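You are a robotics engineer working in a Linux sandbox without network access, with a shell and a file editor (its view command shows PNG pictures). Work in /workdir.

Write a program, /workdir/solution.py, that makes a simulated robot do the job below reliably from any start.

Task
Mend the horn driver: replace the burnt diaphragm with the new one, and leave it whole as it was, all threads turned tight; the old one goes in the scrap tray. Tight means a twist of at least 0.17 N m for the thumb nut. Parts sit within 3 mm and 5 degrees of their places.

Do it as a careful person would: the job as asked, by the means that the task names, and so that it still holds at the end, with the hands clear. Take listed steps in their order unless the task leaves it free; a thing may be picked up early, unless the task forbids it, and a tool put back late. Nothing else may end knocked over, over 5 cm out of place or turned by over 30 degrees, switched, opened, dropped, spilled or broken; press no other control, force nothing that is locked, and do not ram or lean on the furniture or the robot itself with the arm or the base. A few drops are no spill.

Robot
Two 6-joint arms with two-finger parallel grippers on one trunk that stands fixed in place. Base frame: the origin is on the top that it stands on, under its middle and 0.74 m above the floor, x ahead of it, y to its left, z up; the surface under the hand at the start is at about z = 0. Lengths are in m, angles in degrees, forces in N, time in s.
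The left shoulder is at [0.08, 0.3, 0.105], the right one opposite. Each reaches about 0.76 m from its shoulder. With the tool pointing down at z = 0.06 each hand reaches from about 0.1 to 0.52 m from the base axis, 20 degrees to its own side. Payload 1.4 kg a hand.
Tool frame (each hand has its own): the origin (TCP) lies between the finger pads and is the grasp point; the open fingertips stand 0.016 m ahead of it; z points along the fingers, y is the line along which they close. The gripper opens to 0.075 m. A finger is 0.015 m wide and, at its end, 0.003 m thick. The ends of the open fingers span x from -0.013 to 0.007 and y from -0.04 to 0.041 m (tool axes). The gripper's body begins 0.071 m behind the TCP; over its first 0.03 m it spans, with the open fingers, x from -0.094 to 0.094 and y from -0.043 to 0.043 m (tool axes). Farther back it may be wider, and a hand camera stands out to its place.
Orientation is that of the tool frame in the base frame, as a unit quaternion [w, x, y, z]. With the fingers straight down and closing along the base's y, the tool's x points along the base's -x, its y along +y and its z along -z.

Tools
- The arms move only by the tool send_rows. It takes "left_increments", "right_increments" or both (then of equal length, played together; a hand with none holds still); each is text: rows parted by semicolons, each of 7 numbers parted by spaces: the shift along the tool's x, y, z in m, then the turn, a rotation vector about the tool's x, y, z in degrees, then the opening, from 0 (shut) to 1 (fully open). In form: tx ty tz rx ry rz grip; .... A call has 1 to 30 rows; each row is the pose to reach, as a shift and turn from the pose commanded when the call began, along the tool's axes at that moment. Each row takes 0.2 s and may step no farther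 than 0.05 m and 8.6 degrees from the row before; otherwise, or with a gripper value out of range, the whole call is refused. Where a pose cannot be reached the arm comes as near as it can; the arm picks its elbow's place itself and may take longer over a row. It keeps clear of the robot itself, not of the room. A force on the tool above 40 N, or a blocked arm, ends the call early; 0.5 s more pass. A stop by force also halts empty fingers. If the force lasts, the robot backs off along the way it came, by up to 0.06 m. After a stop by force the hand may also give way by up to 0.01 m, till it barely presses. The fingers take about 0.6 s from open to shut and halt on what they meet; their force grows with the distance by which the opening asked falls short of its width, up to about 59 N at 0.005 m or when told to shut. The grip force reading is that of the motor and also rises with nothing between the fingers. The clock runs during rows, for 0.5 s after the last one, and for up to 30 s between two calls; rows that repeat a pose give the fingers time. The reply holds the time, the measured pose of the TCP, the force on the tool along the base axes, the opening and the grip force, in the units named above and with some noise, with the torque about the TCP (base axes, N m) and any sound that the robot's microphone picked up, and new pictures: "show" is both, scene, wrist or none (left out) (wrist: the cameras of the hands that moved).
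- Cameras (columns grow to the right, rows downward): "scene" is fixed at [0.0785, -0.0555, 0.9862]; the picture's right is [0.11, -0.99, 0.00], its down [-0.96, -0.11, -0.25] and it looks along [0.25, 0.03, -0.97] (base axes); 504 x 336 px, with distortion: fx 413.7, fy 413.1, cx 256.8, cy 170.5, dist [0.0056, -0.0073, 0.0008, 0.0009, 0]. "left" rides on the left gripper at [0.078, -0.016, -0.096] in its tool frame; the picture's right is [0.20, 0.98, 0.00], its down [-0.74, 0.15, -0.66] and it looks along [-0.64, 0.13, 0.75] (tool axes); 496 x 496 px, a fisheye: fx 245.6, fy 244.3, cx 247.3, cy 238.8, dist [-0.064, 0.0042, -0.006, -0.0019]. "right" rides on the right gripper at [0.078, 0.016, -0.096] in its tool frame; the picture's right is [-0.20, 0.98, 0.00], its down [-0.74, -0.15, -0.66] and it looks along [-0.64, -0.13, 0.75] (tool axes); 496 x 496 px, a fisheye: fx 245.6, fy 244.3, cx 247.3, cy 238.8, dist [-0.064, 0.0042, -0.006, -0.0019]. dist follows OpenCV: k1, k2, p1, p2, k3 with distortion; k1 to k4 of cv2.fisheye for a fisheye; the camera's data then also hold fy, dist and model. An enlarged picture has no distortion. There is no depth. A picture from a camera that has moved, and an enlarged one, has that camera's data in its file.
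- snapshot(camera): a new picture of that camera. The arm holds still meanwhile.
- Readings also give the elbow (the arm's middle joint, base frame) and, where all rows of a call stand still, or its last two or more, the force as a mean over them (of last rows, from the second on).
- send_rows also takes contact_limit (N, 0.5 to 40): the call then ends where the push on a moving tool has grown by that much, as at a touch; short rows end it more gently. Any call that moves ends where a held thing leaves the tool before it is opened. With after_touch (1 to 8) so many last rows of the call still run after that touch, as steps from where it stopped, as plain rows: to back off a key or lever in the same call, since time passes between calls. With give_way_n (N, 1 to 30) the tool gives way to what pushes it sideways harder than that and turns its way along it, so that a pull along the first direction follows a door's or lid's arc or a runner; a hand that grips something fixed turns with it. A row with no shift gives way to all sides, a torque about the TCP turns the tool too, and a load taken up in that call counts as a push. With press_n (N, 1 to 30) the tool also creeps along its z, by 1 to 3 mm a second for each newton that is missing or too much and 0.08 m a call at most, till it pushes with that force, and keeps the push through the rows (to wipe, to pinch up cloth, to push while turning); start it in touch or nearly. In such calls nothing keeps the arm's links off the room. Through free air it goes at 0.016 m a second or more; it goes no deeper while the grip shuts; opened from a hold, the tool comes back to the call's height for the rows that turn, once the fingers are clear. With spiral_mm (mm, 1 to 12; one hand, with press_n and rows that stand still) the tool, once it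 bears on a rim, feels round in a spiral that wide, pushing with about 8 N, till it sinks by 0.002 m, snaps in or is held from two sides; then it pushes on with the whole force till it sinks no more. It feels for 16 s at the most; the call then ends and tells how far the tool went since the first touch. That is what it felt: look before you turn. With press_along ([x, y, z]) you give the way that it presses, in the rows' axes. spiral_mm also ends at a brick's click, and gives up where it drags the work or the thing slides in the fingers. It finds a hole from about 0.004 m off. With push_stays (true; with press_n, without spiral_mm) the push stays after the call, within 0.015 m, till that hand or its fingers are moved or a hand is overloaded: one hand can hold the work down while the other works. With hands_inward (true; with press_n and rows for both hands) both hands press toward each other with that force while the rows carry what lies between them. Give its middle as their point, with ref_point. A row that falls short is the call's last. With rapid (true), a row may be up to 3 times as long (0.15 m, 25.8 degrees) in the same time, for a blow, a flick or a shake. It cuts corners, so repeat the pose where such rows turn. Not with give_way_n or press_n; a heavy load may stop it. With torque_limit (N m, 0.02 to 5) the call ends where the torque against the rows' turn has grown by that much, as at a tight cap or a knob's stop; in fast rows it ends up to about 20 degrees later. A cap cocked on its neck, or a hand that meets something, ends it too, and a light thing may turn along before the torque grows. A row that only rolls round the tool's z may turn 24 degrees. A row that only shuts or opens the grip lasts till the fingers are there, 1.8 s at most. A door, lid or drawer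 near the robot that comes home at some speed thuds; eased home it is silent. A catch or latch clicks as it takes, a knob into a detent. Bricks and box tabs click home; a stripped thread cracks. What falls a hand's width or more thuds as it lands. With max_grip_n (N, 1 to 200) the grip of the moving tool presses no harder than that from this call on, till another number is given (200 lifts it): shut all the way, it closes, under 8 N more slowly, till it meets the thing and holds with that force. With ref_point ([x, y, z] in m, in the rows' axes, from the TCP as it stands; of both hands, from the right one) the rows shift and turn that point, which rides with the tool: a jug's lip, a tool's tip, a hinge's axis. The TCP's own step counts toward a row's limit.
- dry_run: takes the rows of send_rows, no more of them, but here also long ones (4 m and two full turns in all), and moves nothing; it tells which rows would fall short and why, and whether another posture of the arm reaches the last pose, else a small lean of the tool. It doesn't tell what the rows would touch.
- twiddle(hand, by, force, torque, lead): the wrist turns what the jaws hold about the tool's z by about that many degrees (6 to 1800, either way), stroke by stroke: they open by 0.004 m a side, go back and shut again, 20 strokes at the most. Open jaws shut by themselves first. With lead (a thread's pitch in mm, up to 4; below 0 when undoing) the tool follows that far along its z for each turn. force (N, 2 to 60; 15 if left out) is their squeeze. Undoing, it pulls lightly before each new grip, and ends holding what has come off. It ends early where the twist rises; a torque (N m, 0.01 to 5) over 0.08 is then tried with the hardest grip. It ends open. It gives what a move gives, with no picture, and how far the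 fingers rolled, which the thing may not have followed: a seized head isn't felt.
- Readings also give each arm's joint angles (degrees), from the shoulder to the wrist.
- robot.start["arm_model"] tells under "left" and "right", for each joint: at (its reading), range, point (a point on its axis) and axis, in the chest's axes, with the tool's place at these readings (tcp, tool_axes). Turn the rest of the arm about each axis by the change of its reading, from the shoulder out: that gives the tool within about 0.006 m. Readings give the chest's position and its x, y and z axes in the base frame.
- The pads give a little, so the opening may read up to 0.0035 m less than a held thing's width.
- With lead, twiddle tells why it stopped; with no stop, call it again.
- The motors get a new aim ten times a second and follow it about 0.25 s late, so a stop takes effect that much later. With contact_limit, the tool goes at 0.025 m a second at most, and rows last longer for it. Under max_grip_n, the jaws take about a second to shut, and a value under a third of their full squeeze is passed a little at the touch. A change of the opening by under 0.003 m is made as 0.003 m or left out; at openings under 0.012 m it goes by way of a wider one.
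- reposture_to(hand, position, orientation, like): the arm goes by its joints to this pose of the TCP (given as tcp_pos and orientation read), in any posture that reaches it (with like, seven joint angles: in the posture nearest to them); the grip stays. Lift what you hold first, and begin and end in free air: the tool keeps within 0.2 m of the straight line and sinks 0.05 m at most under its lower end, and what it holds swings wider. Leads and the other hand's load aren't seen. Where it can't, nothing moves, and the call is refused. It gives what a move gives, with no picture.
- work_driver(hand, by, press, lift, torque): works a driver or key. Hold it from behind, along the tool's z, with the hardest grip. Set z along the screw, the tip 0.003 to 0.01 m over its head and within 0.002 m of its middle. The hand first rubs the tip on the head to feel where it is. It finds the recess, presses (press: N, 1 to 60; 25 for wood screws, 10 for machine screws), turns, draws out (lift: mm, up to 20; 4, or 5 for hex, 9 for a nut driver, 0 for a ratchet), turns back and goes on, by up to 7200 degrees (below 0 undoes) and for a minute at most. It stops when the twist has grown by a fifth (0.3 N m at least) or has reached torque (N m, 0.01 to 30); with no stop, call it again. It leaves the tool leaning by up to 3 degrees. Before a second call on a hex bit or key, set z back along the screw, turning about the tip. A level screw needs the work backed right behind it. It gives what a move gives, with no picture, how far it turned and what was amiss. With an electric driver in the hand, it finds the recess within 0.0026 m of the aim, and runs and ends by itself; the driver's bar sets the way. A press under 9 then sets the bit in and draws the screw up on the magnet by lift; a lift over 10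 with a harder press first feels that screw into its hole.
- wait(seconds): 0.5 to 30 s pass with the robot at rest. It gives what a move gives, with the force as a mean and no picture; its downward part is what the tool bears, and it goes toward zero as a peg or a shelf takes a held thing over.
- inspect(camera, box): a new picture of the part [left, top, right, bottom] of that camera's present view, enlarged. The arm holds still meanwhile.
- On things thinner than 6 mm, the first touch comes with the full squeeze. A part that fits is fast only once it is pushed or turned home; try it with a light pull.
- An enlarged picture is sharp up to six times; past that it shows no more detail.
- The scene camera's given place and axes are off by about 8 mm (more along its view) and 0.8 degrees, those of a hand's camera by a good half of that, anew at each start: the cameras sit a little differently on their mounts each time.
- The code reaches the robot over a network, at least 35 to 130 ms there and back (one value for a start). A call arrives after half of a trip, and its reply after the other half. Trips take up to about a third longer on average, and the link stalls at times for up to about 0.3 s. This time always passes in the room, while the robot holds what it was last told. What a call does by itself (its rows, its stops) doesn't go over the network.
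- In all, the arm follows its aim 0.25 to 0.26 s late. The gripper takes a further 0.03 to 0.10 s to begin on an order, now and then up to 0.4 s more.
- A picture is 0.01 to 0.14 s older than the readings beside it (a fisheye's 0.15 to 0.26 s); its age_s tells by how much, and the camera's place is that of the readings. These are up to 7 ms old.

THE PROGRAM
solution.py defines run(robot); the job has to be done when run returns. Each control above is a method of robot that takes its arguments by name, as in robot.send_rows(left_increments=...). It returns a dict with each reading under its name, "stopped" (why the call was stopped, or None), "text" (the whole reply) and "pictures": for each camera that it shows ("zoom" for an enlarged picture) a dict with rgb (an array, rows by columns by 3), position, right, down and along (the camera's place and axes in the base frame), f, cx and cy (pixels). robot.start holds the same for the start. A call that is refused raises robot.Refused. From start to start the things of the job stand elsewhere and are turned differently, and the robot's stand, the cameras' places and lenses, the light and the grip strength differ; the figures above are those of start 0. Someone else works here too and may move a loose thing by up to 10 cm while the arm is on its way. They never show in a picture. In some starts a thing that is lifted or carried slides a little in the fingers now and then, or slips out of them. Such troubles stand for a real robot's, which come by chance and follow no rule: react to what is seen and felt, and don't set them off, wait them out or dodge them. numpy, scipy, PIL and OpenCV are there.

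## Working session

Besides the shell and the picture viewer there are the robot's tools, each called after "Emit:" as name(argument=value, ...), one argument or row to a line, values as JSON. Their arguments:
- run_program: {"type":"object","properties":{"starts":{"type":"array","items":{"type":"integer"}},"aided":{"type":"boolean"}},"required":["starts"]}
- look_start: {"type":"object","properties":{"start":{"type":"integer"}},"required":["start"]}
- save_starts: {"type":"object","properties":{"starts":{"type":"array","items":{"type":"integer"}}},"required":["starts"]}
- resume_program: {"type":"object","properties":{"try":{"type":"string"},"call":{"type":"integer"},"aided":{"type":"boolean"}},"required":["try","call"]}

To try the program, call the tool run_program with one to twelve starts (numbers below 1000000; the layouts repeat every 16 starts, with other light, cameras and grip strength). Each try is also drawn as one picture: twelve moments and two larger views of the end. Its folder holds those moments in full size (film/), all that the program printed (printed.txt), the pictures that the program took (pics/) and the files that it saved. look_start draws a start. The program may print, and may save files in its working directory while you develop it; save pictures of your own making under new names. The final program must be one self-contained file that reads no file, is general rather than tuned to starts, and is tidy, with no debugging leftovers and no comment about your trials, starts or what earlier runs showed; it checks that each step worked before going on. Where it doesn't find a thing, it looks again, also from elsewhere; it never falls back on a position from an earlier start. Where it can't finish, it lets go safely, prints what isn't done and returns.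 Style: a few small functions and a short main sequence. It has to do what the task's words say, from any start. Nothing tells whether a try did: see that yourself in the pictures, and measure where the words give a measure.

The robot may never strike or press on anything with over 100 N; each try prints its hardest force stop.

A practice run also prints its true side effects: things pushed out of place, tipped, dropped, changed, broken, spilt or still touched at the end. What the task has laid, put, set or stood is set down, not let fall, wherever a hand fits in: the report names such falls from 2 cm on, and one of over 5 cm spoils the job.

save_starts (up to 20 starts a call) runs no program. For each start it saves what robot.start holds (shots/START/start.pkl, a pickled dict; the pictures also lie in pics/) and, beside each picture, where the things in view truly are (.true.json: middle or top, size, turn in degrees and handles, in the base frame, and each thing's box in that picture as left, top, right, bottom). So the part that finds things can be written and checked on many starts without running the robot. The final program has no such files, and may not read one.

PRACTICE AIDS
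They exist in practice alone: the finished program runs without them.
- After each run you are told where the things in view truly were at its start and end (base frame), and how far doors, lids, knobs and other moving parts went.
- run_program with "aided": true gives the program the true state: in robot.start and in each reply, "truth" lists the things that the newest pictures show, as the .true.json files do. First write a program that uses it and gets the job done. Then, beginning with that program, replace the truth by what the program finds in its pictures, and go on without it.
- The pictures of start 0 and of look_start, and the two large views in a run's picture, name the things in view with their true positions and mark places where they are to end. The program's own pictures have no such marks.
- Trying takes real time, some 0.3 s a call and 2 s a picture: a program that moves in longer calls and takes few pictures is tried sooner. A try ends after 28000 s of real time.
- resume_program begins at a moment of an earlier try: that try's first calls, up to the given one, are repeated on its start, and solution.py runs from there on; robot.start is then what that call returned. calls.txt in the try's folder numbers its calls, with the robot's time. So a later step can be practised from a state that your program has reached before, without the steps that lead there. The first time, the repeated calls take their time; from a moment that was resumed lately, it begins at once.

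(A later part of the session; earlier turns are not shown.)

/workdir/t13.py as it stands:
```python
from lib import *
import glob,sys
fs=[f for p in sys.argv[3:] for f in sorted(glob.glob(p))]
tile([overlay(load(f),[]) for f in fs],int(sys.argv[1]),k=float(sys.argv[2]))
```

Emit:
run_program(
  starts=[1,2,3,4,5,6,7,8,9,10,11,12],
)

```text
start 1: the program ran to its end; ended at 36 s after 24 calls; force stops 0; side effects: none; picture: runs/021_start1/film.png
truly, at the start (base frame, m): horn driver magnet middle [0.297, -0.009, 0.05], turned -125.0 degrees; new diaphragm middle [0.122, 0.143, 0.023], turned -55.0 degrees; back cover middle [0.304, -0.014, 0.078], turned -125.0 degrees; thumb nut middle [0.344, -0.042, 0.086], turned -125.0 degrees; thumb nut middle [0.302, 0.049, 0.086], turned -125.0 degrees; thumb nut middle [0.244, -0.033, 0.086], turned -125.0 degrees; scrap top [0.33, -0.245, 0.016], turned -90.0 degrees; orange band t-shirt middle [0.394, 0.395, 0.04], its own corners (two of the hem, then the upper outer ends) [[0.396, 0.325, 0.001], [0.362, 0.404, 0.002], [0.491, 0.406, 0.001], [0.324, 0.337, 0.001]], the middle of its top edge [0.451, 0.468, 0.009], 16% lying open; scrap tray middle [0.33, -0.245, 0.025], turned -90.0 degrees; yellow patch lead middle [0.391, -0.395, 0.003]; yellow patch plug middle [0.257, -0.381, 0.007], turned -101.0 degrees; green patch lead middle [0.391, -0.46, 0.003]; yellow patch plug middle [0.257, -0.409, 0.007], turned -167.0 degrees; green patch plug middle [0.257, -0.446, 0.007], turned -127.0 degrees; green patch plug middle [0.257, -0.474, 0.007], turned -100.0 degrees; horn driver leaflet middle [0.612, -0.06, 0.133], turned -74.0 degrees
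truly, at the end (base frame, m): horn driver magnet middle [0.297, -0.009, 0.05], turned -125.0 degrees; new diaphragm middle [0.122, 0.143, 0.023], turned -55.0 degrees; back cover middle [0.304, -0.014, 0.078], turned -125.0 degrees; thumb nut middle [0.344, -0.042, 0.086], turned -125.0 degrees; thumb nut middle [0.302, 0.049, 0.086], turned -125.0 degrees; thumb nut middle [0.244, -0.033, 0.086], turned -125.0 degrees; scrap top [0.33, -0.245, 0.016], turned -90.0 degrees; scrap tray middle [0.33, -0.245, 0.025], turned -90.0 degrees; yellow patch plug middle [0.257, -0.381, 0.007], turned -101.0 degrees; yellow patch plug middle [0.257, -0.409, 0.007], turned -167.0 degrees; orange band t-shirt middle [0.394, 0.395, 0.04], its own corners (two of the hem, then the upper outer ends) [[0.396, 0.325, 0.001], [0.362, 0.404, 0.002], [0.491, 0.406, 0.001], [0.324, 0.337, 0.001]], the middle of its top edge [0.451, 0.468, 0.009], 16% lying open; green patch plug middle [0.257, -0.446, 0.007], turned -127.0 degrees; yellow patch lead middle [0.391, -0.395, 0.003]; green patch plug middle [0.257, -0.474, 0.007], turned -100.0 degrees; green patch lead middle [0.391, -0.46, 0.003]; blue patch lead middle [0.05, -0.465, 0.003]
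0.97 0.70

start 2: the program ran to its end; ended at 36 s after 24 calls; force stops 0; side effects: none; picture: runs/021_start2/film.png
truly, at the start (base frame, m): horn driver magnet middle [0.255, -0.061, 0.05], turned -107.0 degrees; new diaphragm middle [0.155, 0.125, 0.023], turned -41.0 degrees; back cover middle [0.263, -0.064, 0.078], turned -107.0 degrees; thumb nut middle [0.31, -0.079, 0.086], turned -107.0 degrees; thumb nut middle [0.242, -0.005, 0.086], turned -107.0 degrees; thumb nut middle [0.212, -0.101, 0.086], turned -107.0 degrees; scrap top [0.335, -0.254, 0.016], turned -91.0 degrees; orange band t-shirt middle [0.394, 0.395, 0.04], its own corners (two of the hem, then the upper outer ends) [[0.396, 0.325, 0.001], [0.362, 0.404, 0.002], [0.491, 0.406, 0.001], [0.324, 0.337, 0.001]], the middle of its top edge [0.451, 0.467, 0.009], 16% lying open; scrap tray middle [0.335, -0.254, 0.025], turned -91.0 degrees; yellow patch lead middle [0.391, -0.395, 0.003]; yellow patch plug middle [0.257, -0.381, 0.007], turned -101.0 degrees; green patch lead middle [0.391, -0.46, 0.003]; yellow patch plug middle [0.257, -0.409, 0.007], turned -167.0 degrees; green patch plug middle [0.257, -0.446, 0.007], turned -127.0 degrees; green patch plug middle [0.257, -0.474, 0.007], turned -100.0 degrees; driver board middle [0.277, -0.019, 0.006], turned -91.0 degrees
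truly, at the end (base frame, m): horn driver magnet middle [0.255, -0.061, 0.05], turned -107.0 degrees; new diaphragm middle [0.155, 0.125, 0.023], turned -41.0 degrees; back cover middle [0.263, -0.064, 0.078], turned -107.0 degrees; thumb nut middle [0.31, -0.079, 0.086], turned -107.0 degrees; thumb nut middle [0.242, -0.005, 0.086], turned -107.0 degrees; thumb nut middle [0.212, -0.101, 0.086], turned -107.0 degrees; scrap top [0.335, -0.254, 0.016], turned -91.0 degrees; scrap tray middle [0.335, -0.254, 0.025], turned -91.0 degrees; yellow patch plug middle [0.257, -0.381, 0.007], turned -101.0 degrees; yellow patch plug middle [0.257, -0.409, 0.007], turned -167.0 degrees; orange band t-shirt middle [0.394, 0.395, 0.04], its own corners (two of the hem, then the upper outer ends) [[0.396, 0.325, 0.001], [0.362, 0.404, 0.002], [0.491, 0.406, 0.001], [0.324, 0.337, 0.001]], the middle of its top edge [0.451, 0.467, 0.009], 16% lying open; green patch plug middle [0.257, -0.446, 0.007], turned -127.0 degrees; yellow patch lead middle [0.391, -0.395, 0.003]; green patch plug middle [0.257, -0.474, 0.007], turned -100.0 degrees; green patch lead middle [0.391, -0.46, 0.003]; driver board middle [0.277, -0.019, 0.006], turned -91.0 degrees
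0.93 0.91

start 3: the program ran to its end; ended at 35 s after 24 calls; force stops 0; side effects: none; picture: runs/021_start3/film.png
truly, at the start (base frame, m): horn driver magnet middle [0.325, -0.057, 0.05], turned -110.0 degrees; new diaphragm middle [0.107, 0.147, 0.019], turned -135.0 degrees; back cover middle [0.334, -0.061, 0.078], turned -110.0 degrees; thumb nut middle [0.379, -0.078, 0.086], turned -110.0 degrees; thumb nut middle [0.315, 0.0, 0.086], turned -110.0 degrees; thumb nut middle [0.28, -0.094, 0.086], turned -110.0 degrees; scrap top [0.33, -0.245, 0.016], turned -90.0 degrees; orange band t-shirt middle [0.394, 0.395, 0.04], its own corners (two of the hem, then the upper outer ends) [[0.396, 0.325, 0.001], [0.362, 0.404, 0.002], [0.491, 0.406, 0.001], [0.324, 0.337, 0.001]], the middle of its top edge [0.451, 0.468, 0.009], 16% lying open; scrap tray middle [0.33, -0.245, 0.025], turned -90.0 degrees; yellow patch lead middle [0.391, -0.395, 0.003]; yellow patch plug middle [0.257, -0.381, 0.007], turned -101.0 degrees; green patch lead middle [0.391, -0.46, 0.003]; yellow patch plug middle [0.257, -0.409, 0.007], turned -167.0 degrees; green patch plug middle [0.257, -0.446, 0.007], turned -127.0 degrees; green patch plug middle [0.257, -0.474, 0.007], turned -100.0 degrees; horn driver leaflet middle [0.608, -0.048, 0.133], turned -107.0 degrees
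truly, at the end (base frame, m): horn driver magnet middle [0.325, -0.057, 0.05], turned -110.0 degrees; new diaphragm middle [0.107, 0.147, 0.019], turned -135.0 degrees; back cover middle [0.334, -0.061, 0.078], turned -110.0 degrees; thumb nut middle [0.379, -0.078, 0.086], turned -110.0 degrees; thumb nut middle [0.315, 0.0, 0.086], turned -110.0 degrees; thumb nut middle [0.28, -0.094, 0.086], turned -110.0 degrees; scrap top [0.33, -0.245, 0.016], turned -90.0 degrees; scrap tray middle [0.33, -0.245, 0.025], turned -90.0 degrees; yellow patch plug middle [0.257, -0.381, 0.007], turned -101.0 degrees; yellow patch plug middle [0.257, -0.409, 0.007], turned -167.0 degrees; orange band t-shirt middle [0.394, 0.395, 0.04], its own corners (two of the hem, then the upper outer ends) [[0.396, 0.325, 0.001], [0.362, 0.404, 0.002], [0.491, 0.406, 0.001], [0.324, 0.337, 0.001]], the middle of its top edge [0.451, 0.468, 0.009], 16% lying open; green patch plug middle [0.257, -0.446, 0.007], turned -127.0 degrees; yellow patch lead middle [0.391, -0.395, 0.003]; green patch plug middle [0.257, -0.474, 0.007], turned -100.0 degrees; green patch lead middle [0.391, -0.46, 0.003]; blue patch lead middle [0.05, -0.465, 0.003]
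0.93 1.00

start 4: the program ran to its end; ended at 35 s after 24 calls; force stops 0; side effects: none; picture: runs/021_start4/film.png
truly, at the start (base frame, m): horn driver magnet middle [0.214, -0.059, 0.05], turned -95.0 degrees; new diaphragm middle [0.104, 0.101, 0.018], turned -71.0 degrees; back cover middle [0.223, -0.059, 0.078], turned -95.0 degrees; thumb nut middle [0.272, -0.063, 0.086], turned -95.0 degrees; thumb nut middle [0.189, -0.006, 0.086], turned -95.0 degrees; thumb nut middle [0.181, -0.106, 0.086], turned -95.0 degrees; scrap top [0.33, -0.245, 0.016], turned -90.0 degrees; orange band t-shirt middle [0.394, 0.395, 0.04], its own corners (two of the hem, then the upper outer ends) [[0.396, 0.325, 0.002], [0.362, 0.404, 0.002], [0.491, 0.406, 0.001], [0.324, 0.337, 0.001]], the middle of its top edge [0.451, 0.468, 0.009], 16% lying open; scrap tray middle [0.33, -0.245, 0.025], turned -90.0 degrees; yellow patch lead middle [0.391, -0.395, 0.003]; yellow patch plug middle [0.257, -0.381, 0.007], turned -101.0 degrees; green patch lead middle [0.391, -0.46, 0.003]; yellow patch plug middle [0.257, -0.409, 0.007], turned -167.0 degrees; green patch plug middle [0.257, -0.446, 0.007], turned -127.0 degrees; green patch plug middle [0.257, -0.474, 0.007], turned -100.0 degrees; horn driver leaflet middle [0.602, -0.134, 0.133], turned -91.0 degrees
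truly, at the end (base frame, m): horn driver magnet middle [0.214, -0.059, 0.05], turned -95.0 degrees; new diaphragm middle [0.104, 0.101, 0.018], turned -71.0 degrees; back cover middle [0.223, -0.059, 0.078], turned -95.0 degrees; thumb nut middle [0.272, -0.063, 0.086], turned -95.0 degrees; thumb nut middle [0.189, -0.006, 0.086], turned -95.0 degrees; thumb nut middle [0.181, -0.106, 0.086], turned -95.0 degrees; scrap top [0.33, -0.245, 0.016], turned -90.0 degrees; scrap tray middle [0.33, -0.245, 0.025], turned -90.0 degrees; yellow patch plug middle [0.257, -0.381, 0.007], turned -101.0 degrees; yellow patch plug middle [0.257, -0.409, 0.007], turned -167.0 degrees; orange band t-shirt middle [0.394, 0.395, 0.04], its own corners (two of the hem, then the upper outer ends) [[0.396, 0.325, 0.001], [0.362, 0.404, 0.002], [0.491, 0.406, 0.001], [0.324, 0.337, 0.001]], the middle of its top edge [0.451, 0.468, 0.009], 16% lying open; green patch plug middle [0.257, -0.446, 0.007], turned -127.0 degrees; yellow patch lead middle [0.391, -0.395, 0.003]; green patch plug middle [0.257, -0.474, 0.007], turned -100.0 degrees; green patch lead middle [0.391, -0.46, 0.003]; blue patch lead middle [0.05, -0.465, 0.003]
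0.97 0.77

start 5: the program ran to its end; ended at 33 s after 24 calls; force stops 0; side effects: none; picture: runs/021_start5/film.png
truly, at the start (base frame, m): horn driver magnet middle [0.227, -0.053, 0.05], turned -79.0 degrees; new diaphragm middle [0.114, 0.085, 0.021], turned 94.0 degrees; back cover middle [0.237, -0.051, 0.078], turned -79.0 degrees; thumb nut middle [0.284, -0.042, 0.086], turned -79.0 degrees; thumb nut middle [0.19, -0.009, 0.086], turned -79.0 degrees; thumb nut middle [0.208, -0.107, 0.086], turned -79.0 degrees; scrap top [0.33, -0.245, 0.016], turned -90.0 degrees; orange band t-shirt middle [0.394, 0.395, 0.04], its own corners (two of the hem, then the upper outer ends) [[0.396, 0.325, 0.002], [0.362, 0.404, 0.002], [0.491, 0.406, 0.001], [0.324, 0.337, 0.001]], the middle of its top edge [0.451, 0.468, 0.009], 16% lying open; scrap tray middle [0.33, -0.245, 0.025], turned -90.0 degrees; yellow patch lead middle [0.391, -0.395, 0.003]; yellow patch plug middle [0.257, -0.381, 0.007], turned -101.0 degrees; green patch lead middle [0.391, -0.46, 0.003]; yellow patch plug middle [0.257, -0.409, 0.007], turned -167.0 degrees; horn driver leaflet middle [0.557, -0.13, 0.133], turned -95.0 degrees; green patch plug middle [0.257, -0.446, 0.007], turned -127.0 degrees; green patch plug middle [0.257, -0.474, 0.007], turned -100.0 degrees
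truly, at the end (base frame, m): horn driver magnet middle [0.227, -0.053, 0.05], turned -79.0 degrees; new diaphragm middle [0.114, 0.085, 0.021], turned 94.0 degrees; back cover middle [0.237, -0.051, 0.078], turned -79.0 degrees; thumb nut middle [0.284, -0.042, 0.086], turned -79.0 degrees; thumb nut middle [0.19, -0.009, 0.086], turned -79.0 degrees; thumb nut middle [0.208, -0.107, 0.086], turned -79.0 degrees; scrap top [0.33, -0.245, 0.016], turned -90.0 degrees; scrap tray middle [0.33, -0.245, 0.025], turned -90.0 degrees; yellow patch plug middle [0.257, -0.381, 0.007], turned -101.0 degrees; yellow patch plug middle [0.257, -0.409, 0.007], turned -167.0 degrees; orange band t-shirt middle [0.394, 0.395, 0.04], its own corners (two of the hem, then the upper outer ends) [[0.396, 0.325, 0.001], [0.362, 0.404, 0.002], [0.491, 0.406, 0.001], [0.324, 0.337, 0.001]], the middle of its top edge [0.451, 0.467, 0.009], 16% lying open; green patch plug middle [0.257, -0.446, 0.007], turned -127.0 degrees; yellow patch lead middle [0.391, -0.395, 0.003]; green patch plug middle [0.257, -0.474, 0.007], turned -100.0 degrees; green patch lead middle [0.391, -0.46, 0.003]; blue patch lead middle [0.05, -0.465, 0.003]
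0.59 0.89

start 6: the program ran to its end; ended at 34 s after 24 calls; force stops 0; side effects: none; picture: runs/021_start6/film.png
truly, at the start (base frame, m): horn driver magnet middle [0.282, -0.036, 0.05], turned -66.0 degrees; new diaphragm middle [0.145, 0.136, 0.017], turned 12.0 degrees; back cover middle [0.291, -0.032, 0.078], turned -66.0 degrees; thumb nut middle [0.335, -0.013, 0.086], turned -66.0 degrees; thumb nut middle [0.236, -0.001, 0.086], turned -66.0 degrees; thumb nut middle [0.276, -0.094, 0.086], turned -66.0 degrees; scrap top [0.38, -0.245, 0.016], turned -90.0 degrees; scrap tray middle [0.38, -0.245, 0.025], turned -90.0 degrees; orange band t-shirt middle [0.444, 0.395, 0.04], its own corners (two of the hem, then the upper outer ends) [[0.446, 0.325, 0.001], [0.412, 0.404, 0.002], [0.541, 0.406, 0.001], [0.374, 0.337, 0.001]], the middle of its top edge [0.501, 0.468, 0.009], 16% lying open; yellow patch lead middle [0.441, -0.395, 0.003]; yellow patch plug middle [0.307, -0.381, 0.007], turned -101.0 degrees; yellow patch plug middle [0.307, -0.409, 0.007], turned -167.0 degrees; green patch plug middle [0.307, -0.446, 0.007], turned -127.0 degrees; green patch lead middle [0.441, -0.46, 0.003]; green patch plug middle [0.307, -0.474, 0.007], turned -100.0 degrees; horn driver leaflet middle [0.603, -0.088, 0.133], turned -96.0 degrees
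truly, at the end (base frame, m): horn driver magnet middle [0.282, -0.036, 0.05], turned -66.0 degrees; new diaphragm middle [0.145, 0.136, 0.017], turned 12.0 degrees; back cover middle [0.291, -0.032, 0.078], turned -66.0 degrees; thumb nut middle [0.335, -0.013, 0.086], turned -66.0 degrees; thumb nut middle [0.236, -0.001, 0.086], turned -66.0 degrees; thumb nut middle [0.276, -0.094, 0.086], turned -66.0 degrees; scrap top [0.38, -0.245, 0.016], turned -90.0 degrees; yellow patch plug middle [0.307, -0.381, 0.007], turned -101.0 degrees; scrap tray middle [0.38, -0.245, 0.025], turned -90.0 degrees; yellow patch plug middle [0.307, -0.409, 0.007], turned -167.0 degrees; green patch plug middle [0.307, -0.446, 0.007], turned -127.0 degrees; orange band t-shirt middle [0.444, 0.395, 0.04], its own corners (two of the hem, then the upper outer ends) [[0.446, 0.325, 0.001], [0.412, 0.404, 0.002], [0.541, 0.406, 0.001], [0.374, 0.337, 0.001]], the middle of its top edge [0.501, 0.468, 0.009], 16% lying open; green patch plug middle [0.307, -0.474, 0.007], turned -100.0 degrees; yellow patch lead middle [0.441, -0.395, 0.003]; green patch lead middle [0.441, -0.46, 0.003]; blue patch lead middle [0.1, -0.465, 0.003]
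0.81 0.73

start 7: the program ran to its end; ended at 35 s after 24 calls; force stops 0; side effects: none; picture: runs/021_start7/film.png
truly, at the start (base frame, m): horn driver magnet middle [0.345, -0.029, 0.05], turned -91.0 degrees; new diaphragm middle [0.165, 0.049, 0.021], turned -110.0 degrees; back cover middle [0.354, -0.029, 0.078], turned -91.0 degrees; thumb nut middle [0.403, -0.03, 0.086], turned -91.0 degrees; thumb nut middle [0.317, 0.022, 0.086], turned -91.0 degrees; thumb nut middle [0.315, -0.079, 0.086], turned -91.0 degrees; scrap top [0.38, -0.245, 0.016], turned -90.0 degrees; scrap tray middle [0.38, -0.245, 0.025], turned -90.0 degrees; orange band t-shirt middle [0.444, 0.395, 0.04], its own corners (two of the hem, then the upper outer ends) [[0.446, 0.325, 0.001], [0.412, 0.404, 0.002], [0.541, 0.406, 0.001], [0.374, 0.337, 0.001]], the middle of its top edge [0.501, 0.468, 0.009], 16% lying open; yellow patch lead middle [0.441, -0.395, 0.003]; yellow patch plug middle [0.307, -0.381, 0.007], turned -101.0 degrees; yellow patch plug middle [0.307, -0.409, 0.007], turned -167.0 degrees; green patch plug middle [0.307, -0.446, 0.007], turned -127.0 degrees; green patch lead middle [0.441, -0.46, 0.003]; green patch plug middle [0.307, -0.474, 0.007], turned -100.0 degrees; driver board middle [0.32, -0.01, 0.006], turned -90.0 degrees
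truly, at the end (base frame, m): horn driver magnet middle [0.345, -0.029, 0.05], turned -91.0 degrees; new diaphragm middle [0.165, 0.049, 0.021], turned -110.0 degrees; back cover middle [0.354, -0.029, 0.078], turned -91.0 degrees; thumb nut middle [0.403, -0.03, 0.086], turned -91.0 degrees; thumb nut middle [0.317, 0.022, 0.086], turned -91.0 degrees; thumb nut middle [0.315, -0.079, 0.086], turned -91.0 degrees; scrap top [0.38, -0.245, 0.016], turned -90.0 degrees; yellow patch plug middle [0.307, -0.381, 0.007], turned -101.0 degrees; scrap tray middle [0.38, -0.245, 0.025], turned -90.0 degrees; yellow patch plug middle [0.307, -0.409, 0.007], turned -167.0 degrees; green patch plug middle [0.307, -0.446, 0.007], turned -127.0 degrees; orange band t-shirt middle [0.444, 0.395, 0.04], its own corners (two of the hem, then the upper outer ends) [[0.446, 0.325, 0.001], [0.412, 0.404, 0.002], [0.541, 0.406, 0.001], [0.374, 0.337, 0.001]], the middle of its top edge [0.501, 0.468, 0.009], 16% lying open; green patch plug middle [0.307, -0.474, 0.007], turned -100.0 degrees; yellow patch lead middle [0.441, -0.395, 0.003]; green patch lead middle [0.441, -0.46, 0.003]; blue patch lead middle [0.1, -0.465, 0.003]
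0.97 0.97

start 8: the program ran to its end; ended at 34 s after 24 calls; force stops 0; side effects: none; picture: runs/021_start8/film.png
truly, at the start (base frame, m): horn driver magnet middle [0.328, -0.04, 0.05], turned -124.0 degrees; new diaphragm middle [0.169, 0.026, 0.023], turned -166.0 degrees; back cover middle [0.336, -0.045, 0.078], turned -124.0 degrees; thumb nut middle [0.377, -0.073, 0.086], turned -124.0 degrees; thumb nut middle [0.332, 0.018, 0.086], turned -124.0 degrees; thumb nut middle [0.276, -0.066, 0.086], turned -124.0 degrees; scrap top [0.334, -0.279, 0.016], turned -90.0 degrees; scrap tray middle [0.334, -0.279, 0.025], turned -90.0 degrees; orange band t-shirt middle [0.394, 0.395, 0.04], its own corners (two of the hem, then the upper outer ends) [[0.396, 0.325, 0.001], [0.362, 0.404, 0.002], [0.491, 0.406, 0.001], [0.324, 0.337, 0.001]], the middle of its top edge [0.451, 0.468, 0.009], 16% lying open; yellow patch lead middle [0.391, -0.395, 0.003]; yellow patch plug middle [0.257, -0.381, 0.007], turned -101.0 degrees; green patch lead middle [0.391, -0.46, 0.003]; yellow patch plug middle [0.257, -0.409, 0.007], turned -167.0 degrees; green patch plug middle [0.257, -0.446, 0.007], turned -127.0 degrees; green patch plug middle [0.257, -0.474, 0.007], turned -100.0 degrees; driver board middle [0.273, -0.044, 0.006], turned -90.0 degrees
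truly, at the end (base frame, m): horn driver magnet middle [0.328, -0.04, 0.05], turned -124.0 degrees; new diaphragm middle [0.169, 0.026, 0.023], turned -166.0 degrees; back cover middle [0.336, -0.045, 0.078], turned -124.0 degrees; thumb nut middle [0.377, -0.073, 0.086], turned -124.0 degrees; thumb nut middle [0.332, 0.018, 0.086], turned -124.0 degrees; thumb nut middle [0.276, -0.066, 0.086], turned -124.0 degrees; scrap top [0.334, -0.279, 0.016], turned -90.0 degrees; scrap tray middle [0.334, -0.279, 0.025], turned -90.0 degrees; yellow patch plug middle [0.257, -0.381, 0.007], turned -101.0 degrees; yellow patch plug middle [0.257, -0.409, 0.007], turned -167.0 degrees; orange band t-shirt middle [0.394, 0.395, 0.04], its own corners (two of the hem, then the upper outer ends) [[0.396, 0.325, 0.001], [0.362, 0.404, 0.002], [0.491, 0.406, 0.001], [0.324, 0.337, 0.001]], the middle of its top edge [0.451, 0.468, 0.009], 16% lying open; green patch plug middle [0.257, -0.446, 0.007], turned -127.0 degrees; yellow patch lead middle [0.391, -0.395, 0.003]; green patch plug middle [0.257, -0.474, 0.007], turned -100.0 degrees; green patch lead middle [0.391, -0.46, 0.003]; driver board middle [0.273, -0.044, 0.006], turned -90.0 degrees
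0.92 0.90

start 9: the program ran to its end; ended at 34 s after 24 calls; force stops 0; side effects: none; picture: runs/021_start9/film.png
truly, at the start (base frame, m): horn driver magnet middle [0.33, 0.036, 0.05], turned -106.0 degrees; new diaphragm middle [0.124, -0.071, 0.021], turned -104.0 degrees; back cover middle [0.339, 0.034, 0.078], turned -106.0 degrees; thumb nut middle [0.386, 0.02, 0.086], turned -106.0 degrees; thumb nut middle [0.316, 0.092, 0.086], turned -106.0 degrees; thumb nut middle [0.289, -0.004, 0.086], turned -106.0 degrees; scrap top [0.34, -0.249, 0.016], turned -89.0 degrees; orange band t-shirt middle [0.394, 0.395, 0.04], its own corners (two of the hem, then the upper outer ends) [[0.396, 0.325, 0.001], [0.362, 0.404, 0.002], [0.491, 0.406, 0.001], [0.324, 0.337, 0.001]], the middle of its top edge [0.451, 0.468, 0.009], 16% lying open; scrap tray middle [0.34, -0.249, 0.025], turned -89.0 degrees; yellow patch lead middle [0.391, -0.395, 0.003]; yellow patch plug middle [0.257, -0.381, 0.007], turned -101.0 degrees; green patch lead middle [0.391, -0.46, 0.003]; yellow patch plug middle [0.257, -0.409, 0.007], turned -167.0 degrees; green patch plug middle [0.257, -0.446, 0.007], turned -127.0 degrees; green patch plug middle [0.257, -0.474, 0.007], turned -100.0 degrees; horn driver leaflet middle [0.584, -0.114, 0.133], turned -100.0 degrees
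truly, at the end (base frame, m): horn driver magnet middle [0.33, 0.036, 0.05], turned -106.0 degrees; new diaphragm middle [0.124, -0.071, 0.021], turned -104.0 degrees; back cover middle [0.339, 0.034, 0.078], turned -106.0 degrees; thumb nut middle [0.386, 0.02, 0.086], turned -106.0 degrees; thumb nut middle [0.316, 0.092, 0.086], turned -106.0 degrees; thumb nut middle [0.289, -0.004, 0.086], turned -106.0 degrees; scrap top [0.34, -0.249, 0.016], turned -89.0 degrees; scrap tray middle [0.34, -0.249, 0.025], turned -89.0 degrees; yellow patch plug middle [0.257, -0.381, 0.007], turned -101.0 degrees; yellow patch plug middle [0.257, -0.409, 0.007], turned -167.0 degrees; orange band t-shirt middle [0.394, 0.395, 0.04], its own corners (two of the hem, then the upper outer ends) [[0.396, 0.325, 0.001], [0.362, 0.404, 0.002], [0.491, 0.406, 0.001], [0.324, 0.337, 0.001]], the middle of its top edge [0.451, 0.468, 0.009], 16% lying open; green patch plug middle [0.257, -0.446, 0.007], turned -127.0 degrees; yellow patch lead middle [0.391, -0.395, 0.003]; green patch plug middle [0.257, -0.474, 0.007], turned -100.0 degrees; green patch lead middle [0.391, -0.46, 0.003]; red patch lead middle [0.05, 0.445, 0.003]
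0.98 0.89

start 10: the program ran to its end; ended at 34 s after 24 calls; force stops 0; side effects: none; picture: runs/021_start10/film.png
truly, at the start (base frame, m): horn driver magnet middle [0.269, 0.002, 0.05], turned -99.0 degrees; new diaphragm middle [0.117, 0.02, 0.021], turned -69.0 degrees; back cover middle [0.278, 0.001, 0.078], turned -99.0 degrees; thumb nut middle [0.326, -0.007, 0.086], turned -99.0 degrees; thumb nut middle [0.247, 0.056, 0.086], turned -99.0 degrees; thumb nut middle [0.233, -0.043, 0.086], turned -99.0 degrees; scrap top [0.33, -0.255, 0.016], turned -90.0 degrees; orange band t-shirt middle [0.394, 0.395, 0.04], its own corners (two of the hem, then the upper outer ends) [[0.396, 0.325, 0.001], [0.362, 0.404, 0.002], [0.491, 0.406, 0.001], [0.324, 0.337, 0.001]], the middle of its top edge [0.451, 0.468, 0.009], 16% lying open; scrap tray middle [0.33, -0.255, 0.025], turned -90.0 degrees; yellow patch lead middle [0.391, -0.395, 0.003]; yellow patch plug middle [0.257, -0.381, 0.007], turned -101.0 degrees; green patch lead middle [0.391, -0.46, 0.003]; yellow patch plug middle [0.257, -0.409, 0.007], turned -167.0 degrees; green patch plug middle [0.257, -0.446, 0.007], turned -127.0 degrees; green patch plug middle [0.257, -0.474, 0.007], turned -100.0 degrees; horn driver leaflet middle [0.582, -0.029, 0.133], turned -93.0 degrees
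truly, at the end (base frame, m): horn driver magnet middle [0.269, 0.002, 0.05], turned -99.0 degrees; new diaphragm middle [0.117, 0.02, 0.021], turned -69.0 degrees; back cover middle [0.278, 0.001, 0.078], turned -99.0 degrees; thumb nut middle [0.326, -0.007, 0.086], turned -99.0 degrees; thumb nut middle [0.247, 0.056, 0.086], turned -99.0 degrees; thumb nut middle [0.233, -0.043, 0.086], turned -99.0 degrees; scrap top [0.33, -0.255, 0.016], turned -90.0 degrees; scrap tray middle [0.33, -0.255, 0.025], turned -90.0 degrees; yellow patch plug middle [0.257, -0.381, 0.007], turned -101.0 degrees; yellow patch plug middle [0.257, -0.409, 0.007], turned -167.0 degrees; orange band t-shirt middle [0.394, 0.395, 0.04], its own corners (two of the hem, then the upper outer ends) [[0.396, 0.325, 0.001], [0.362, 0.404, 0.002], [0.491, 0.406, 0.001], [0.324, 0.337, 0.001]], the middle of its top edge [0.451, 0.468, 0.009], 16% lying open; green patch plug middle [0.257, -0.446, 0.007], turned -127.0 degrees; yellow patch lead middle [0.391, -0.395, 0.003]; green patch plug middle [0.257, -0.474, 0.007], turned -100.0 degrees; green patch lead middle [0.391, -0.46, 0.003]; blue patch lead middle [0.05, -0.465, 0.003]
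0.89 0.79

start 11: the program ran to its end; ended at 35 s after 24 calls; force stops 0; side effects: none; picture: runs/021_start11/film.png
truly, at the start (base frame, m): horn driver magnet middle [0.339, -0.067, 0.05], turned -97.0 degrees; new diaphragm middle [0.236, 0.085, 0.023], turned 119.0 degrees; back cover middle [0.349, -0.069, 0.078], turned -97.0 degrees; thumb nut middle [0.397, -0.075, 0.086], turned -97.0 degrees; thumb nut middle [0.317, -0.014, 0.086], turned -97.0 degrees; thumb nut middle [0.304, -0.114, 0.086], turned -97.0 degrees; scrap top [0.38, -0.245, 0.016], turned -90.0 degrees; scrap tray middle [0.38, -0.245, 0.025], turned -90.0 degrees; orange band t-shirt middle [0.444, 0.395, 0.04], its own corners (two of the hem, then the upper outer ends) [[0.446, 0.325, 0.001], [0.412, 0.404, 0.002], [0.541, 0.406, 0.001], [0.374, 0.337, 0.001]], the middle of its top edge [0.501, 0.468, 0.009], 16% lying open; yellow patch lead middle [0.441, -0.395, 0.003]; yellow patch plug middle [0.307, -0.381, 0.007], turned -101.0 degrees; yellow patch plug middle [0.307, -0.409, 0.007], turned -167.0 degrees; green patch plug middle [0.307, -0.446, 0.007], turned -127.0 degrees; green patch lead middle [0.441, -0.46, 0.003]; green patch plug middle [0.307, -0.474, 0.007], turned -100.0 degrees; driver board middle [0.32, -0.01, 0.006], turned -90.0 degrees
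truly, at the end (base frame, m): horn driver magnet middle [0.339, -0.067, 0.05], turned -97.0 degrees; new diaphragm middle [0.236, 0.085, 0.023], turned 119.0 degrees; back cover middle [0.349, -0.069, 0.078], turned -97.0 degrees; thumb nut middle [0.397, -0.075, 0.086], turned -97.0 degrees; thumb nut middle [0.317, -0.014, 0.086], turned -97.0 degrees; thumb nut middle [0.304, -0.114, 0.086], turned -97.0 degrees; scrap top [0.38, -0.245, 0.016], turned -90.0 degrees; yellow patch plug middle [0.307, -0.381, 0.007], turned -101.0 degrees; scrap tray middle [0.38, -0.245, 0.025], turned -90.0 degrees; yellow patch plug middle [0.307, -0.409, 0.007], turned -167.0 degrees; green patch plug middle [0.307, -0.446, 0.007], turned -127.0 degrees; orange band t-shirt middle [0.444, 0.395, 0.04], its own corners (two of the hem, then the upper outer ends) [[0.446, 0.325, 0.001], [0.412, 0.404, 0.002], [0.541, 0.406, 0.001], [0.374, 0.337, 0.001]], the middle of its top edge [0.501, 0.468, 0.009], 16% lying open; green patch plug middle [0.307, -0.474, 0.007], turned -100.0 degrees; yellow patch lead middle [0.441, -0.395, 0.003]; green patch lead middle [0.441, -0.46, 0.003]; red patch lead middle [0.1, 0.445, 0.003]
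0.95 0.74

start 12: the program ran to its end; ended at 36 s after 24 calls; force stops 0; side effects: none; picture: runs/021_start12/film.png
truly, at the start (base frame, m): horn driver magnet middle [0.353, -0.028, 0.05], turned -129.0 degrees; new diaphragm middle [0.16, -0.046, 0.02], turned -123.0 degrees; back cover middle [0.36, -0.033, 0.078], turned -129.0 degrees; thumb nut middle [0.398, -0.064, 0.086], turned -129.0 degrees; thumb nut middle [0.362, 0.03, 0.086], turned -129.0 degrees; thumb nut middle [0.299, -0.048, 0.086], turned -129.0 degrees; scrap top [0.38, -0.245, 0.016], turned -90.0 degrees; scrap tray middle [0.38, -0.245, 0.025], turned -90.0 degrees; orange band t-shirt middle [0.444, 0.395, 0.04], its own corners (two of the hem, then the upper outer ends) [[0.446, 0.325, 0.001], [0.412, 0.404, 0.002], [0.541, 0.406, 0.001], [0.374, 0.337, 0.001]], the middle of its top edge [0.501, 0.468, 0.009], 16% lying open; yellow patch lead middle [0.441, -0.395, 0.003]; yellow patch plug middle [0.307, -0.381, 0.007], turned -101.0 degrees; yellow patch plug middle [0.307, -0.409, 0.007], turned -167.0 degrees; green patch plug middle [0.307, -0.446, 0.007], turned -127.0 degrees; green patch lead middle [0.441, -0.46, 0.003]; green patch plug middle [0.307, -0.474, 0.007], turned -100.0 degrees; horn driver leaflet middle [0.62, -0.087, 0.133], turned -93.0 degrees
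truly, at the end (base frame, m): horn driver magnet middle [0.353, -0.028, 0.05], turned -129.0 degrees; new diaphragm middle [0.16, -0.046, 0.02], turned -123.0 degrees; back cover middle [0.36, -0.033, 0.078], turned -129.0 degrees; thumb nut middle [0.398, -0.064, 0.086], turned -129.0 degrees; thumb nut middle [0.362, 0.03, 0.086], turned -129.0 degrees; thumb nut middle [0.299, -0.048, 0.086], turned -129.0 degrees; scrap top [0.38, -0.245, 0.016], turned -90.0 degrees; yellow patch plug middle [0.307, -0.381, 0.007], turned -101.0 degrees; scrap tray middle [0.38, -0.245, 0.025], turned -90.0 degrees; yellow patch plug middle [0.307, -0.409, 0.007], turned -167.0 degrees; green patch plug middle [0.307, -0.446, 0.007], turned -127.0 degrees; orange band t-shirt middle [0.444, 0.395, 0.04], its own corners (two of the hem, then the upper outer ends) [[0.446, 0.325, 0.001], [0.412, 0.404, 0.002], [0.541, 0.406, 0.001], [0.374, 0.337, 0.001]], the middle of its top edge [0.501, 0.468, 0.009], 16% lying open; green patch plug middle [0.307, -0.474, 0.007], turned -100.0 degrees; yellow patch lead middle [0.441, -0.395, 0.003]; green patch lead middle [0.441, -0.46, 0.003]; blue patch lead middle [0.1, -0.465, 0.003]
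0.82 0.88
```

```bash
cd /workdir && python3 t13.py 6 0.5 'runs/021_start[1-6]/00[1-6]*.pkl'
```

```text
(no output)
```

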